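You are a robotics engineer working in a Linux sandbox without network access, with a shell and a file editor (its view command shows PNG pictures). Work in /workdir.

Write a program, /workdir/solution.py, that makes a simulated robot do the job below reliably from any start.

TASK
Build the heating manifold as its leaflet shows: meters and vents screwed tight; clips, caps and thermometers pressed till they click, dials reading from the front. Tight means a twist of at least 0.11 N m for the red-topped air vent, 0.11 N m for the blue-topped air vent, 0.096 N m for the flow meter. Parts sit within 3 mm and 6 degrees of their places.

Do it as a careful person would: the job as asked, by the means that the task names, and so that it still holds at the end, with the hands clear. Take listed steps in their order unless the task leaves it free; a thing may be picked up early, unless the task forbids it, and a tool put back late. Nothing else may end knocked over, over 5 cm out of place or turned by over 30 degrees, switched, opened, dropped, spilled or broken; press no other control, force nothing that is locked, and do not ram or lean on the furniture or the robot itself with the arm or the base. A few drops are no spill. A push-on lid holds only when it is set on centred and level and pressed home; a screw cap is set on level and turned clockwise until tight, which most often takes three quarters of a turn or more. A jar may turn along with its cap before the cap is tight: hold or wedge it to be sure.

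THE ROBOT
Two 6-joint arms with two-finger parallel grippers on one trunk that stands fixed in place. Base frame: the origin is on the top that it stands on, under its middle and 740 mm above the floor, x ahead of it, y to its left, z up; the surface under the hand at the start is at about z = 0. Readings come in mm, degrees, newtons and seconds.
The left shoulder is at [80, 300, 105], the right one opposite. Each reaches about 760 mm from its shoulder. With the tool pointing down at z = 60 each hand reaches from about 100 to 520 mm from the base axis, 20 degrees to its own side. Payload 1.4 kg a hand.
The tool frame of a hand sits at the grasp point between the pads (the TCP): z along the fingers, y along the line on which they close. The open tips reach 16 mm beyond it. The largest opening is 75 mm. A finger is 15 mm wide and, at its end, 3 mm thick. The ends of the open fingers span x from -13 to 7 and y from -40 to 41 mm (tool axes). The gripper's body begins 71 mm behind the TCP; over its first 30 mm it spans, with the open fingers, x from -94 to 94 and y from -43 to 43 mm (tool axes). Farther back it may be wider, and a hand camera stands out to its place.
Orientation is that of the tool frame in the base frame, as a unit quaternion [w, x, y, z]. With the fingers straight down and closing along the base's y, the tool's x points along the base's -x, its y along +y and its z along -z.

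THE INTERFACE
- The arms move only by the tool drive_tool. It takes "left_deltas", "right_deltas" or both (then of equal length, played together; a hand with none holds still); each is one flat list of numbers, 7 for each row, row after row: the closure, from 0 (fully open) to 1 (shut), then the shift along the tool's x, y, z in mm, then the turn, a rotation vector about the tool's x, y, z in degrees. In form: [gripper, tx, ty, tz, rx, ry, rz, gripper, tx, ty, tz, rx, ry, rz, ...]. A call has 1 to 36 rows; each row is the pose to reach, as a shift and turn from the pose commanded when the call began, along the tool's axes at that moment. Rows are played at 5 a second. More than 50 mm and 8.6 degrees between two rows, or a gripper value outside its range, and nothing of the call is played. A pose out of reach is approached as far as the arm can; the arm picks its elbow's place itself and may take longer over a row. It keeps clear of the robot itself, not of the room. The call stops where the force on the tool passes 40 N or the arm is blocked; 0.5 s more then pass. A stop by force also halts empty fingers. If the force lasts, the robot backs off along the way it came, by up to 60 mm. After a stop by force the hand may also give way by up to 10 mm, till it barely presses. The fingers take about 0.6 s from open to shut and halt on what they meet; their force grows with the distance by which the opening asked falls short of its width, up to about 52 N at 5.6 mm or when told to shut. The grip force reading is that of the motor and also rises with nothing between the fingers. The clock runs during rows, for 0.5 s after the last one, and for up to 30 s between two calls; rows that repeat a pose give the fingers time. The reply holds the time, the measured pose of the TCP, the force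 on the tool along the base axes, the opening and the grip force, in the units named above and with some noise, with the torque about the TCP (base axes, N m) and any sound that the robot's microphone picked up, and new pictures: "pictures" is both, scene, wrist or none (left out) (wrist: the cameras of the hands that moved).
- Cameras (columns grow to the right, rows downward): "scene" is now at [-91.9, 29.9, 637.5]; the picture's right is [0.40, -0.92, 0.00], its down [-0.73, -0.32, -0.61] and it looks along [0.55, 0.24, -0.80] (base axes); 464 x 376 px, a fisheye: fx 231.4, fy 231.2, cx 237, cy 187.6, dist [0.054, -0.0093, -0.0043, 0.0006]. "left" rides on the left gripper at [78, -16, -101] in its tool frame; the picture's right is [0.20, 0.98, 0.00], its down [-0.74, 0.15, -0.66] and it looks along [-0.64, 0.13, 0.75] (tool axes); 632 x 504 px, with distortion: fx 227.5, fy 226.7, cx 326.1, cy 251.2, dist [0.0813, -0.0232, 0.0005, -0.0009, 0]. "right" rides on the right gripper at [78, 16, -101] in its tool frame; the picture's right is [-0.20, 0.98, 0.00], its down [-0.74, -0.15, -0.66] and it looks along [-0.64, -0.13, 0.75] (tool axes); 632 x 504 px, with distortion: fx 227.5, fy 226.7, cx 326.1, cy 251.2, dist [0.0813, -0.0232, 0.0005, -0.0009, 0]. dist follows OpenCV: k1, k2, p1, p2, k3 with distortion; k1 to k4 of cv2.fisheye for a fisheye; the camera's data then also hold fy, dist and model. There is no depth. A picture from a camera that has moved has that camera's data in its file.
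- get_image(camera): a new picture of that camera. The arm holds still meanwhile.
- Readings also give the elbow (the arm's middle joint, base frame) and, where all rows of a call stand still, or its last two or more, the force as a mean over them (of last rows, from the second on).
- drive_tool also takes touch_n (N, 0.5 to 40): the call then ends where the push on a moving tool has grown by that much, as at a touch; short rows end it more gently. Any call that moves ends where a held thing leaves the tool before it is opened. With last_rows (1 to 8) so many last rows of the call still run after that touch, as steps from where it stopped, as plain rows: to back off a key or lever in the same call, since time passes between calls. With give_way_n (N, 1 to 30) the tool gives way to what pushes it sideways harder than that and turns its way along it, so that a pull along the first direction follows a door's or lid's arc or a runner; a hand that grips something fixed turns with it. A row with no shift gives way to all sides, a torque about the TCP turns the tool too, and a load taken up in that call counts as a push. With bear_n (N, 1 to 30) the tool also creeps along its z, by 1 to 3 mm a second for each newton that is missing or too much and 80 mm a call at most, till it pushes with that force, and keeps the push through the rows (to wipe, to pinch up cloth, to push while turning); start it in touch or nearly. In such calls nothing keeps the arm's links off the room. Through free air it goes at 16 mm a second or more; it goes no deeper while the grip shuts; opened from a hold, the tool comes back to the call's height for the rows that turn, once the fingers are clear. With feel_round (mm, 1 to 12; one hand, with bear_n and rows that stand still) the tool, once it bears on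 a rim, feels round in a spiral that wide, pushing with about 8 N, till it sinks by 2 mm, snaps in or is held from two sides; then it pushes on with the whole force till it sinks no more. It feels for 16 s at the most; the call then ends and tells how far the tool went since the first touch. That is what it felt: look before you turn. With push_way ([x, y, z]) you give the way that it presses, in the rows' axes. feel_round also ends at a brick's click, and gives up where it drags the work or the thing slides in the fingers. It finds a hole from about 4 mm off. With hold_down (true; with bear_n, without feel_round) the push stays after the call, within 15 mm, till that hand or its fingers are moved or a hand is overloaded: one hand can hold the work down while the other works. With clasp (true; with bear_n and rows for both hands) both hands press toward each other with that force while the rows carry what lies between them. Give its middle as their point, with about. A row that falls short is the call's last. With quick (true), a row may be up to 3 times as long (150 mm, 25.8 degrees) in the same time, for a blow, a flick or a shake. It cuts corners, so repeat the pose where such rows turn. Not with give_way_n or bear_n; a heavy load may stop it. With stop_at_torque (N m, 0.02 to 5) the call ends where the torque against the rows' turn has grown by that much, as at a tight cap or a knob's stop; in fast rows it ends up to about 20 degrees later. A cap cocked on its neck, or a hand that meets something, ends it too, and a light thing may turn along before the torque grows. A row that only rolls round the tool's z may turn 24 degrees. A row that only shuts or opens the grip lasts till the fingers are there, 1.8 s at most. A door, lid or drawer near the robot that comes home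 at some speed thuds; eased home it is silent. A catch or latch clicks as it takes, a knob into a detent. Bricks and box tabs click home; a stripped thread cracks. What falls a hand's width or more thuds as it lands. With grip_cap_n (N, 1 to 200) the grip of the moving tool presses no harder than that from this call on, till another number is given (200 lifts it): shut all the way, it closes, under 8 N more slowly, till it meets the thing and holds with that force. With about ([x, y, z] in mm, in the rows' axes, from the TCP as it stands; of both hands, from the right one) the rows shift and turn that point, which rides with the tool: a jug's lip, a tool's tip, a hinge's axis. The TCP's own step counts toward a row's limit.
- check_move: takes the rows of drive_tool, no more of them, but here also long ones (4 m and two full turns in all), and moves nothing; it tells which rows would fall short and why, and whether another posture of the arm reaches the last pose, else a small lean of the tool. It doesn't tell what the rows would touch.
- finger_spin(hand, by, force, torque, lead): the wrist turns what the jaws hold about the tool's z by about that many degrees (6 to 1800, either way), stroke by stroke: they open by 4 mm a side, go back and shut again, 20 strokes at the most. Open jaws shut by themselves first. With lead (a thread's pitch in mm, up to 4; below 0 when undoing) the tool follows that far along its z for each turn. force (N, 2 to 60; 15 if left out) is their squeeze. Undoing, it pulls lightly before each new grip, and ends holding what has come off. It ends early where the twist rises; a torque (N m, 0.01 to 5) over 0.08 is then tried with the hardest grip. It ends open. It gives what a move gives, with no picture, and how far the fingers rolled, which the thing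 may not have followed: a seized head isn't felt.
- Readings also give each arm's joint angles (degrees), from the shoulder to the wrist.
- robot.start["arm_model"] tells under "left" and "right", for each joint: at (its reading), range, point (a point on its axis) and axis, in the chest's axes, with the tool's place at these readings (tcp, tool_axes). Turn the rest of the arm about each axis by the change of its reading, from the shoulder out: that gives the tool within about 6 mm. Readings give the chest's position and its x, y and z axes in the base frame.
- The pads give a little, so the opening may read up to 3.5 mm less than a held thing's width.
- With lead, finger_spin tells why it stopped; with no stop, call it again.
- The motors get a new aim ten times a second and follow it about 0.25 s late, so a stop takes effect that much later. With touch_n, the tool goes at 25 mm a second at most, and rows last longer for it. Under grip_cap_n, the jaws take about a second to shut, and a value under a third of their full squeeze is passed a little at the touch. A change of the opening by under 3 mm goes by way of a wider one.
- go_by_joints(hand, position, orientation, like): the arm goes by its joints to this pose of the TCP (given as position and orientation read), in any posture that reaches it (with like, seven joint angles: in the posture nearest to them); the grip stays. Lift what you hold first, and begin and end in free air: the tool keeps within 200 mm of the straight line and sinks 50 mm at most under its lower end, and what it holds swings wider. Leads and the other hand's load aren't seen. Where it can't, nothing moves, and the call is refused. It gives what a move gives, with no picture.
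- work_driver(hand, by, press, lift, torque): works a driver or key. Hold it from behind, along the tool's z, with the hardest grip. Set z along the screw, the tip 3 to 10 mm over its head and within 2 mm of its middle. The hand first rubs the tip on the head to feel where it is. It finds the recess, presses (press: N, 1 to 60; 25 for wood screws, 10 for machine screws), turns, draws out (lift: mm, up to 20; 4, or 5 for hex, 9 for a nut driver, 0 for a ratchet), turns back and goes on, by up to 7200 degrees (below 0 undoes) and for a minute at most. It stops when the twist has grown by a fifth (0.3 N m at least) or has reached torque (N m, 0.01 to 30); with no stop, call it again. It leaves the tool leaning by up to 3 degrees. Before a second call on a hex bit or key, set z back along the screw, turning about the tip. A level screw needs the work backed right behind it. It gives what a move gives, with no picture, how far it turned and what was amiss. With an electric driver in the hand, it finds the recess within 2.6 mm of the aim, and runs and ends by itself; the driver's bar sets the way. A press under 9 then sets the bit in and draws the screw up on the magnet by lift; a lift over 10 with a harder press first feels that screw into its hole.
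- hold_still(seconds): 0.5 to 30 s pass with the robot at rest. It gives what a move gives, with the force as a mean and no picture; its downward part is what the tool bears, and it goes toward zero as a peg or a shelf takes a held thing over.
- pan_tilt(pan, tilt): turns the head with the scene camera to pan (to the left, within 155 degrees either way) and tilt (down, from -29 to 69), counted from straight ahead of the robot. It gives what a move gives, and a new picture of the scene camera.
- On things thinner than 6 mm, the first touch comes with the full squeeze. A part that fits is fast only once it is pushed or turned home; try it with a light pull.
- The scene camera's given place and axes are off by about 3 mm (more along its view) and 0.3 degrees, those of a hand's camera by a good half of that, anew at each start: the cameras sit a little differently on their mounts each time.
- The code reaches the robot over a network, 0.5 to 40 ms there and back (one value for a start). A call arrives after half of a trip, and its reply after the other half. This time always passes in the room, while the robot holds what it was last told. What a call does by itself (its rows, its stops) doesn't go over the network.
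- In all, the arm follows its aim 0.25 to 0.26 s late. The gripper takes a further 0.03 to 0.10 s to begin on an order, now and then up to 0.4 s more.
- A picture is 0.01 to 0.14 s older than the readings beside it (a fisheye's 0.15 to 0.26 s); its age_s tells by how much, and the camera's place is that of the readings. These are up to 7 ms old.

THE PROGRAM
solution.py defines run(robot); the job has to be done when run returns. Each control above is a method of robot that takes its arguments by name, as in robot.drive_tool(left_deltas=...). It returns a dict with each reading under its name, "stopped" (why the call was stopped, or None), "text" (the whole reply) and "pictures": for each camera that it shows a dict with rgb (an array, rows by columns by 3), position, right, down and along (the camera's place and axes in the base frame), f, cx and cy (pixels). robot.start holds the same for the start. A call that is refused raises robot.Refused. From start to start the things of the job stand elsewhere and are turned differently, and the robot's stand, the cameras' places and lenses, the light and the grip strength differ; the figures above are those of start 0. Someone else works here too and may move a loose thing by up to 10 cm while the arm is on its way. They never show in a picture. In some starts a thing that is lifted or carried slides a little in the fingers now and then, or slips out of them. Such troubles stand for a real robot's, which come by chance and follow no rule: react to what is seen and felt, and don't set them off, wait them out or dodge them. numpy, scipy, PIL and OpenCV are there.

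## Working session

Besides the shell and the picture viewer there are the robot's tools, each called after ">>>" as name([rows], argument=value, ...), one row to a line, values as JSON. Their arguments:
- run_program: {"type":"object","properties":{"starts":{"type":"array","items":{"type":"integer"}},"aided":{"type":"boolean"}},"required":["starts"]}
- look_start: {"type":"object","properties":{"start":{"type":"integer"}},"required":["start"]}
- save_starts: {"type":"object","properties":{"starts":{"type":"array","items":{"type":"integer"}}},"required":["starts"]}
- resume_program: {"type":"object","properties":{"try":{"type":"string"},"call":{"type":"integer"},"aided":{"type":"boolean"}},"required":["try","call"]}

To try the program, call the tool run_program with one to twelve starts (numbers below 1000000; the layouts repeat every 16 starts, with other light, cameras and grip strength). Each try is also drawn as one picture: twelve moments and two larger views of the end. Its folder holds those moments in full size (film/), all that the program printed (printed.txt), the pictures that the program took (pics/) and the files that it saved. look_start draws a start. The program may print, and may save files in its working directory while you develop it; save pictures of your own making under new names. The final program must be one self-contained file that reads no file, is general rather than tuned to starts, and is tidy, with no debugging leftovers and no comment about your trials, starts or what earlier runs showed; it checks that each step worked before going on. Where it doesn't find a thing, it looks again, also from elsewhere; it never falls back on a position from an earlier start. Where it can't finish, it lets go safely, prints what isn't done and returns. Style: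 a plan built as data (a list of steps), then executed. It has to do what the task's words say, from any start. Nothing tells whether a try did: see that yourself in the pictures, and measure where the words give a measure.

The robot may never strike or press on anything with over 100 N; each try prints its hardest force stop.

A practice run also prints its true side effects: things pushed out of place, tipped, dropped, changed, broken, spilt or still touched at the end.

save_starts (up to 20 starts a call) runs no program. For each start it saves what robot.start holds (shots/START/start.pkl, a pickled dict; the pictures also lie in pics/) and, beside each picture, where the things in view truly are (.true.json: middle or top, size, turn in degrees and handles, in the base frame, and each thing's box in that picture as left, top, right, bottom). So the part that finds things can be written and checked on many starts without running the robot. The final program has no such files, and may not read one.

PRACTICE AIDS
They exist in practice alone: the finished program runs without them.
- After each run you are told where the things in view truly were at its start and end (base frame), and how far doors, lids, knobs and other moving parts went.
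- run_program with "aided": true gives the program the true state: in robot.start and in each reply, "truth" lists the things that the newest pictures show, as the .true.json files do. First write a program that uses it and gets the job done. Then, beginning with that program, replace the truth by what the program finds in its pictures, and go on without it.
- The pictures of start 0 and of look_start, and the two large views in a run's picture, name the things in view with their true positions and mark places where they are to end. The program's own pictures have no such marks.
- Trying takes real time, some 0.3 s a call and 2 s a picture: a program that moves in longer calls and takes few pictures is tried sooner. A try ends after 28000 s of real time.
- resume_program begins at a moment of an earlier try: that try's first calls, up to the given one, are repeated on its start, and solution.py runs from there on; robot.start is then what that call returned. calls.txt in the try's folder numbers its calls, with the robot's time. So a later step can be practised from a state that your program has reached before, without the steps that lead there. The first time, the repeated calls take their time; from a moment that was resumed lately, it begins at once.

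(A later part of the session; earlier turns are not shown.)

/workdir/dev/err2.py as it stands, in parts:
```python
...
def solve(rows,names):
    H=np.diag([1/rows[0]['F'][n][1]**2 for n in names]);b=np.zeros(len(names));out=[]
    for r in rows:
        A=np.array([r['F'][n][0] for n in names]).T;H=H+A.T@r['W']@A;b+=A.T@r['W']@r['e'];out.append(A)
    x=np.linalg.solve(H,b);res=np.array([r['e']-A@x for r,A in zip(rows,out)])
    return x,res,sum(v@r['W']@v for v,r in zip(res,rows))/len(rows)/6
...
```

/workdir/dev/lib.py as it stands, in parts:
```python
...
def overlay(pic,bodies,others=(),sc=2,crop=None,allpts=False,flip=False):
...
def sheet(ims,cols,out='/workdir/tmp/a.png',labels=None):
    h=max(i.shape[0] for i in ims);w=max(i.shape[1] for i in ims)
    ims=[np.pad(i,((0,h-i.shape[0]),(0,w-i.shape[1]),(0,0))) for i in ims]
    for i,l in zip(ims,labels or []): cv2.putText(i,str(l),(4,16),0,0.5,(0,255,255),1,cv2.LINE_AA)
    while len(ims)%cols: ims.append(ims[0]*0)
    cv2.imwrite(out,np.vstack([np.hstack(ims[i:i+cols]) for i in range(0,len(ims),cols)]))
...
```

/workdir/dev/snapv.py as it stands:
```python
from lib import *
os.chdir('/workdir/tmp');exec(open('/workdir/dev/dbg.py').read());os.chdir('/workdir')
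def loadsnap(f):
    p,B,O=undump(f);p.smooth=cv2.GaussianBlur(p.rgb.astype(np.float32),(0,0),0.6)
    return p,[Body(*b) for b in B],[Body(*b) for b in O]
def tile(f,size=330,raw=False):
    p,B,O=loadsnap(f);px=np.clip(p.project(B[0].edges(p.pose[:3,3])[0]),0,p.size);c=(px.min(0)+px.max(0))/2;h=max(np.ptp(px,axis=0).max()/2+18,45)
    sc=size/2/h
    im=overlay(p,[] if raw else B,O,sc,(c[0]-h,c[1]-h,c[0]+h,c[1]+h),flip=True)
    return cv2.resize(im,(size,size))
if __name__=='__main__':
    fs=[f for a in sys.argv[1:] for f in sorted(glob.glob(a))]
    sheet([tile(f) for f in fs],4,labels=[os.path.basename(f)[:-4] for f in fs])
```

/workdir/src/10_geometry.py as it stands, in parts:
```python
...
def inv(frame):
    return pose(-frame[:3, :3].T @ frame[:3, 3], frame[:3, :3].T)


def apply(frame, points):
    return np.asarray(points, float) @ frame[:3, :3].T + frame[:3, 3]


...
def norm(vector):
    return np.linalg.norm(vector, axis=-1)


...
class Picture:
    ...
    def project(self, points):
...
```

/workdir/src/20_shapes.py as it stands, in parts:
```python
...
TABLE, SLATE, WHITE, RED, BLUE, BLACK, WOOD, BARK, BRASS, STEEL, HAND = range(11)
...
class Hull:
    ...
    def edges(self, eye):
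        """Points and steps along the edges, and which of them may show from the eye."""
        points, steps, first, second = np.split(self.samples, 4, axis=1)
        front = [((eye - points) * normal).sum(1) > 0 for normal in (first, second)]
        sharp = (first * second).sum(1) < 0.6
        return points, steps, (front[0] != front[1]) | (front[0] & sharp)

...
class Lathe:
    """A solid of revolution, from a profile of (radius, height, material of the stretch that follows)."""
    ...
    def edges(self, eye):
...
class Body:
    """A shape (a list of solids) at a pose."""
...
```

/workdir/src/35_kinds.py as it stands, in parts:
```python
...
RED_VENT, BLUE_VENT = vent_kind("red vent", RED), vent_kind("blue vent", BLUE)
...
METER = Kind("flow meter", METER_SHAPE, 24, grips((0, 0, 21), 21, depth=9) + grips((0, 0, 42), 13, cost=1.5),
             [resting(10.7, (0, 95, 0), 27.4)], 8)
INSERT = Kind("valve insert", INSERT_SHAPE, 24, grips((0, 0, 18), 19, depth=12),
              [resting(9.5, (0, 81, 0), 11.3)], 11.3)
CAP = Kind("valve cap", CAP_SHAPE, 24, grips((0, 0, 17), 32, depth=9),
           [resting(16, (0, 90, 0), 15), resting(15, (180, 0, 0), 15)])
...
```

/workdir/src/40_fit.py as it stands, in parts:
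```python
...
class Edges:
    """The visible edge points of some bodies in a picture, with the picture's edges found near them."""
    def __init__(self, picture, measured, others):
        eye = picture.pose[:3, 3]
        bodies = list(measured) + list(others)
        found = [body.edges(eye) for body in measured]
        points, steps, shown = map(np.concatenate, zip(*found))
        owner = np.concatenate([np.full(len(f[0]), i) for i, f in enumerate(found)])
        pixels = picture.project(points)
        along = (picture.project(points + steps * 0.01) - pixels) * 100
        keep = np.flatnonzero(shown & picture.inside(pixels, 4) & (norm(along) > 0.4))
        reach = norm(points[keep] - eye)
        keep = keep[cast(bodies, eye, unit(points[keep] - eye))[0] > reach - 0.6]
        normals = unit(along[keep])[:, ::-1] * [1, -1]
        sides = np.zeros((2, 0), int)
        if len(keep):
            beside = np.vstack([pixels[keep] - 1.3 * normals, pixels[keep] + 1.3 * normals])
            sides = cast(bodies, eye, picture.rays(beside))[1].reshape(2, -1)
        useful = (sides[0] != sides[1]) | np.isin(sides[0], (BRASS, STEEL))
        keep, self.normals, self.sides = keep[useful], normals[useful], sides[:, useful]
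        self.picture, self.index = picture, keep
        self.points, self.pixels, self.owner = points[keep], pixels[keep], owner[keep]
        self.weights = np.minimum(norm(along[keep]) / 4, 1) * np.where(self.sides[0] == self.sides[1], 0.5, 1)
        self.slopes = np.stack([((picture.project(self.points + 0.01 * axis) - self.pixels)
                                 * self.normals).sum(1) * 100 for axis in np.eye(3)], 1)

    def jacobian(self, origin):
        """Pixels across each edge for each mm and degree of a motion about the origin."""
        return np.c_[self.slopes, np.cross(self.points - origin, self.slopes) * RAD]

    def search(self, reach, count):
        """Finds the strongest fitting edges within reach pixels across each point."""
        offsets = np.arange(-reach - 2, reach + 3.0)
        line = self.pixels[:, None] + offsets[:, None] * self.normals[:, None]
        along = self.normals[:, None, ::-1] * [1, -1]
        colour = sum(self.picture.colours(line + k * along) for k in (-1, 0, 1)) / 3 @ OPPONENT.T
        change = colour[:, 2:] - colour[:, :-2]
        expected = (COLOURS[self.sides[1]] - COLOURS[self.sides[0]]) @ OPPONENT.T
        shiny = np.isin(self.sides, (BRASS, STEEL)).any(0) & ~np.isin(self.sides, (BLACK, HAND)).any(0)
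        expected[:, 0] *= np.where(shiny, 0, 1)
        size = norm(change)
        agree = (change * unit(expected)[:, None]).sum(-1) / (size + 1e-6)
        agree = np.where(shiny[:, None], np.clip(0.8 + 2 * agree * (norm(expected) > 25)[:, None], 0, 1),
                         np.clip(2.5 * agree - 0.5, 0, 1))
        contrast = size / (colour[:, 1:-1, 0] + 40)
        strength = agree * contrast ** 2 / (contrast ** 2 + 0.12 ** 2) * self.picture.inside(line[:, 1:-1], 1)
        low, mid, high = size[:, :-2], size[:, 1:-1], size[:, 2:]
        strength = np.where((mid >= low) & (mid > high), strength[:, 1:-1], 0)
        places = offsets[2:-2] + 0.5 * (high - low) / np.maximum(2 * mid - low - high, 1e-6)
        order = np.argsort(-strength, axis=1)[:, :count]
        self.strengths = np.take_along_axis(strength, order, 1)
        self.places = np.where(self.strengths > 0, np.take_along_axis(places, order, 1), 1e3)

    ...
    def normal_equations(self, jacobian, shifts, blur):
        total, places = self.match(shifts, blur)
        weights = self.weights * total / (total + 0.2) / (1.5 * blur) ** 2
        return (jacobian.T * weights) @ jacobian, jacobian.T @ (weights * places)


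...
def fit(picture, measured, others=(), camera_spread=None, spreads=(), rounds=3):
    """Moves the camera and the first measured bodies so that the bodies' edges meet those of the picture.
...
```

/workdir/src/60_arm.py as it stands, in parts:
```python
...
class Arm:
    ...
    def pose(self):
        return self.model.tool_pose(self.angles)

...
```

View /workdir/tmp/a.png

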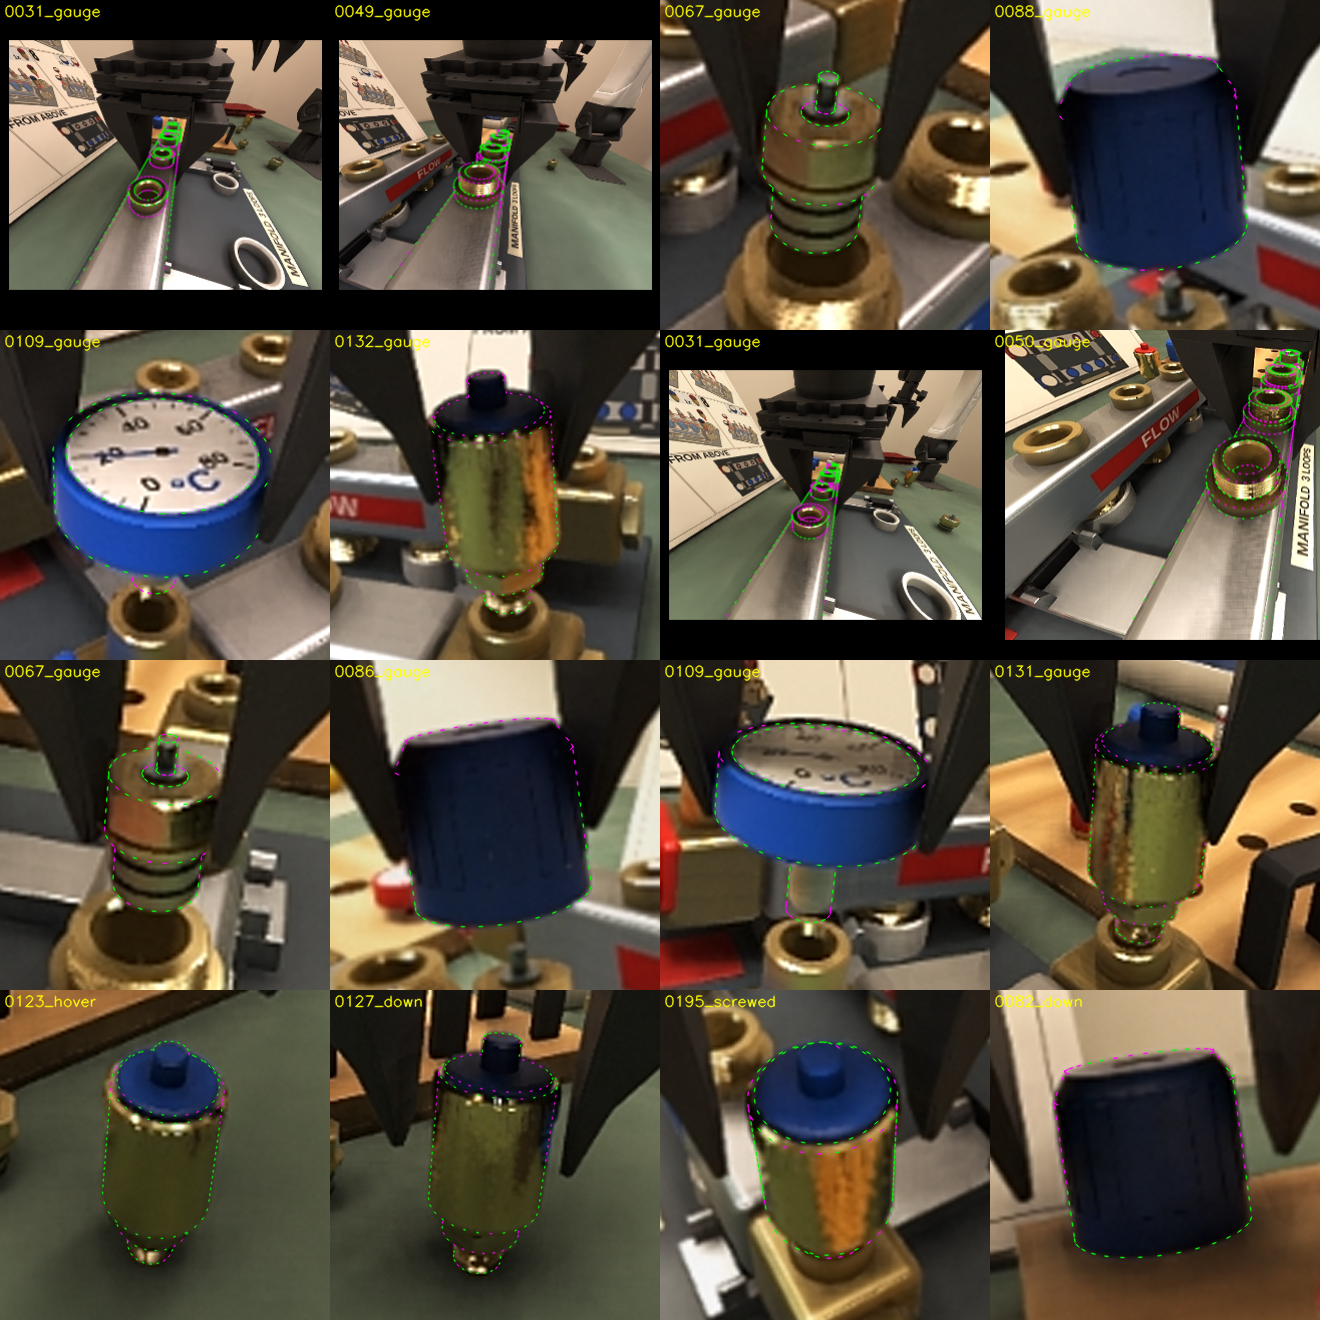

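```bash
cd /workdir; export OMP_NUM_THREADS=1 OPENBLAS_NUM_THREADS=1; python - <<'E'
p='/workdir/src/40_fit.py';s=open(p).read()
s=s.replace('''        contrast = size / (colour''','''        agree = np.maximum(agree, 0.7 * self.close[:, None])
        contrast = size / (colour''')
s=s.replace('''        self.weights = np.minimum(''','''        self.close = norm(self.points - eye) < 165
        self.weights = np.minimum(''')
open(p,'w').write(s)
E
cat > dev/prof.py <<'E'
from snapv import *
from scipy.optimize import minimize
def refine(kind,make,th0,names):
    S=[]
    for f in sorted(glob.glob('runs/015_start[247]/snaps/*')+glob.glob('runs/01[234]*/snaps/*')):
        p,B,O=loadsnap(f)
        if B[0].shape is kind.shape and not ('start7' in f and not any(k in f for k in names[1])) and any(k in f for k in names[0]): S.append((f,p,B[0],[o for o in O if o.shape is not kind.shape or norm(o.pose[:3,3]-B[0].pose[:3,3])>5]))
    th=np.array(th0,float)
    for it in range(4):
        A=np.eye(len(th))/1.0;b=(np.array(th0)-th)/1.0;sup=[]
        for f,p,B,O in S:
            B.shape=make(th);free=B.held or 'after' in f or 'screwed' in f
            Sp=np.diag([2,2,2,.01,.01,.01]) if free else np.diag([2,2,.3,.01,.01,.01])
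            if B.held: Sp=np.diag([2,2,2,1,1,.01])
            sup.append(fit(p,[B],O,None,[Sp])[2][0])
            e=Edges(p,[B],O);e.search(3,3);P0=B.edges(p.pose[:3,3])[0];J=[]
            for i in range(len(th)):
                P1=Body(make(th+1e-4*np.eye(len(th))[i]),B.pose).edges(p.pose[:3,3])[0]
                J.append(((P1-P0)[e.index]*e.slopes).sum(1)*1e4 if len(P1)==len(P0) else np.zeros(len(e.index)))
            J=np.c_[np.array(J).T,e.jacobian(B.pose[:3,3])@Sp];L,r=e.normal_equations(J,np.zeros(len(J)),1.2);n=len(th)
            K=L[:n,n:]@np.linalg.inv(L[n:,n:]+np.eye(6));A=A+L[:n,:n]-K@L[n:,:n];b=b+r[:n]-K@r[n:]
        th=th+np.linalg.solve(A,b)*1.3
    print(kind.name,len(S),th.round(1),np.sqrt(np.diag(np.linalg.inv(A))).round(2),np.round(sup,2))
    return [cv2.resize(overlay(p,[B],O,3,(*(c-55),*(c+55)),flip=True),(330,330)) for f,p,B,O in S for c in [p.project(apply(B.pose,kind.middle))]]
N=(('hover','down','gauge','screwed','after'),('0125','0127','0131'))
ims=refine(BLUE_VENT,lambda t:[Lathe([(0,0,BRASS),(t[0],0,BRASS),(t[0],t[1],BRASS),(t[2],t[1],BRASS),(t[2],t[3],BRASS),(t[4],t[5],BRASS),(t[4],t[6],BRASS),(t[7],t[8],BLUE),(t[7],t[9],BLUE),(t[10],t[9],BLUE),(t[10],t[11],BLUE),(0,t[11],BLUE)])],[6,8.2,9.6,14.6,13.6,17,47.5,11.7,50,52,4.1,58.8],N)
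refine(CAP,lambda t:[Lathe([(0,0,BLUE),(t[0],0,BLUE),(t[0],t[1],BLUE),(t[2],t[3],BLUE),(0,t[3],BLUE)])],[16,25.1,13.3,30],(N[0],()))
refine(INSERT,lambda t:[Lathe([(0,0,BRASS),(t[0],0,BRASS),(t[0],t[1],BRASS),(t[2],t[1],BRASS),(t[2],t[3],BRASS),(t[4],t[3],STEEL),(t[5],t[3]+.8,STEEL),(t[5],t[6],STEEL),(0,t[6],STEEL)])],[7.5,11.8,9.4,22.2,3.8,1.5,29],(N[0],()))
refine(METER,lambda t:[Lathe([(0,0,BRASS),(t[0],0,BRASS),(t[0],t[1],BRASS),(t[2],t[1],BRASS),(t[2],t[3],RED),(t[4],t[3],RED),(t[4],t[5],RED),(t[6],t[5],WHITE),(t[6],t[7],WHITE),(t[8],t[9],WHITE),(0,t[9],WHITE)])],[7,8,10,14.3,10.7,27.4,6.5,54.7,5,57],(N[0],()))
sheet(ims[:8],4)
E
python dev/prof.py
```

```text
blue vent 13 [ 5.5  8.   9.4 14.6 13.9 17.6 48.  12.3 49.2 51.7  4.4 58.7] [0.29 0.5  0.29 1.   0.09 0.36 0.3  0.12 0.28 0.28 0.25 0.31] [0.71 0.55 0.53 0.7  0.69 0.72 0.6  0.62 0.74 0.71 0.69 0.58 0.59]
valve cap 8 [16.  24.9 13.6 29.7] [0.13 0.58 0.31 0.26] [0.89 0.74 0.71 0.83 0.9  0.63 0.7  0.84]
valve insert 8 [ 7.6 10.8  9.2 22.3  4.   1.7 28.3] [0.25 0.47 0.13 0.35 0.22 0.2  0.48] [0.69 0.63 0.74 0.7  0.67 0.65 0.69 0.72]
flow meter 4 [ 6.7  7.6  9.8 14.4 10.8 27.5  6.6 54.6  5.5 57.1] [0.62 0.68 0.38 0.56 0.19 0.52 0.13 0.81 0.45 0.55] [0.65 0.76 0.73 0.69]
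```

View /workdir/tmp/a.png

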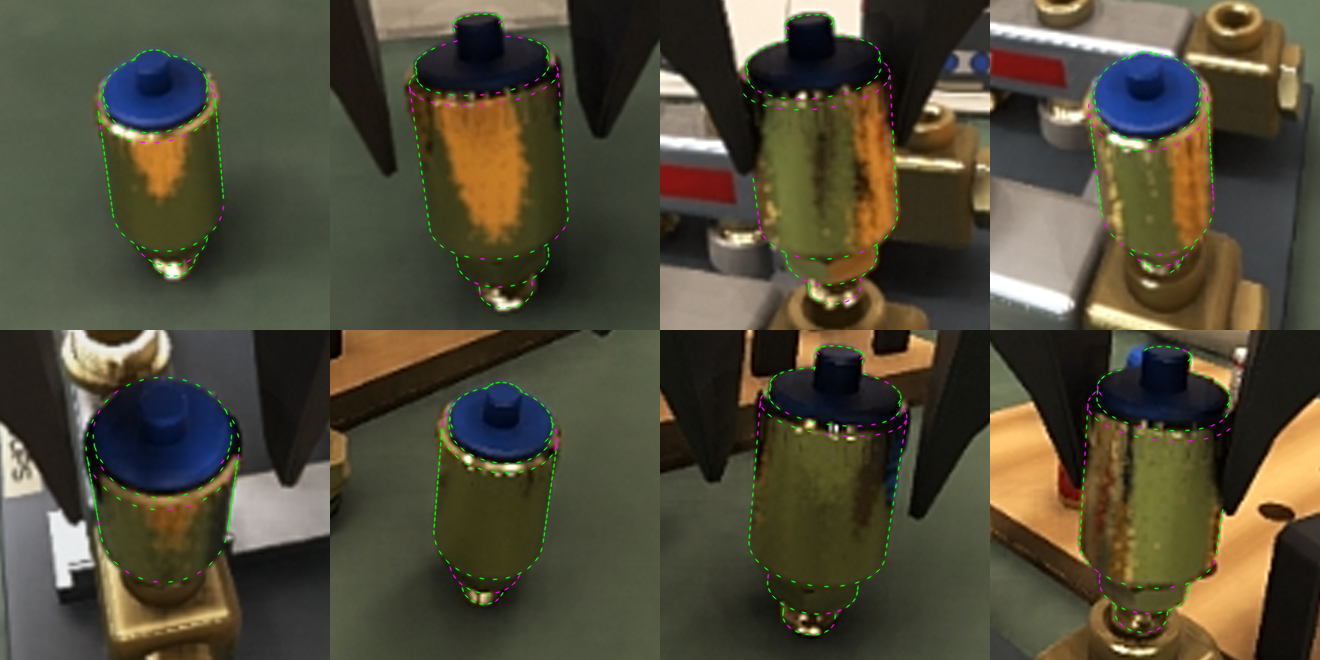

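```bash
cd /workdir; wc -l src/* dev/*.py
```

```text
   127 src/10_geometry.py
   143 src/20_shapes.py
    93 src/30_models.py
    72 src/35_kinds.py
   140 src/40_fit.py
   180 src/50_kinematics.py
   143 src/60_arm.py
   132 src/65_world.py
   166 src/75_planning.py
   136 src/80_handling.py
    22 dev/aid.py
    12 dev/an1.py
    34 dev/armx.py
    41 dev/ba.py
    59 dev/cal1.py
    14 dev/data.py
    65 dev/dbg.py
    19 dev/err1.py
    43 dev/err2.py
    30 dev/ex1.py
    23 dev/ex10.py
    38 dev/ex11.py
    19 dev/ex2.py
    21 dev/ex3.py
    23 dev/ex4.py
    35 dev/ex5.py
    12 dev/ex6.py
    45 dev/ex7.py
    22 dev/ex8.py
    37 dev/ex9.py
    46 dev/exlib.py
    22 dev/f1.py
    71 dev/geo.py
    12 dev/lag1.py
    12 dev/lag2.py
    35 dev/lib.py
    11 dev/mo.py
    16 dev/mont.py
    17 dev/ortho.py
    25 dev/plate0.py
    29 dev/plate1.py
    30 dev/prof.py
     8 dev/s1.py
    17 dev/s2.py
    19 dev/sh.py
    13 dev/snapv.py
    19 dev/t1.py
    16 dev/t2.py
     7 dev/t3.py
     2 dev/t4.py
    20 dev/t5.py
     8 dev/w3.py
    14 dev/w4.py
    18 dev/w5.py
    84 dev/world1.py
     9 dev/world2.py
    15 dev/world3.py
    15 dev/world4.py
  2556 total
```

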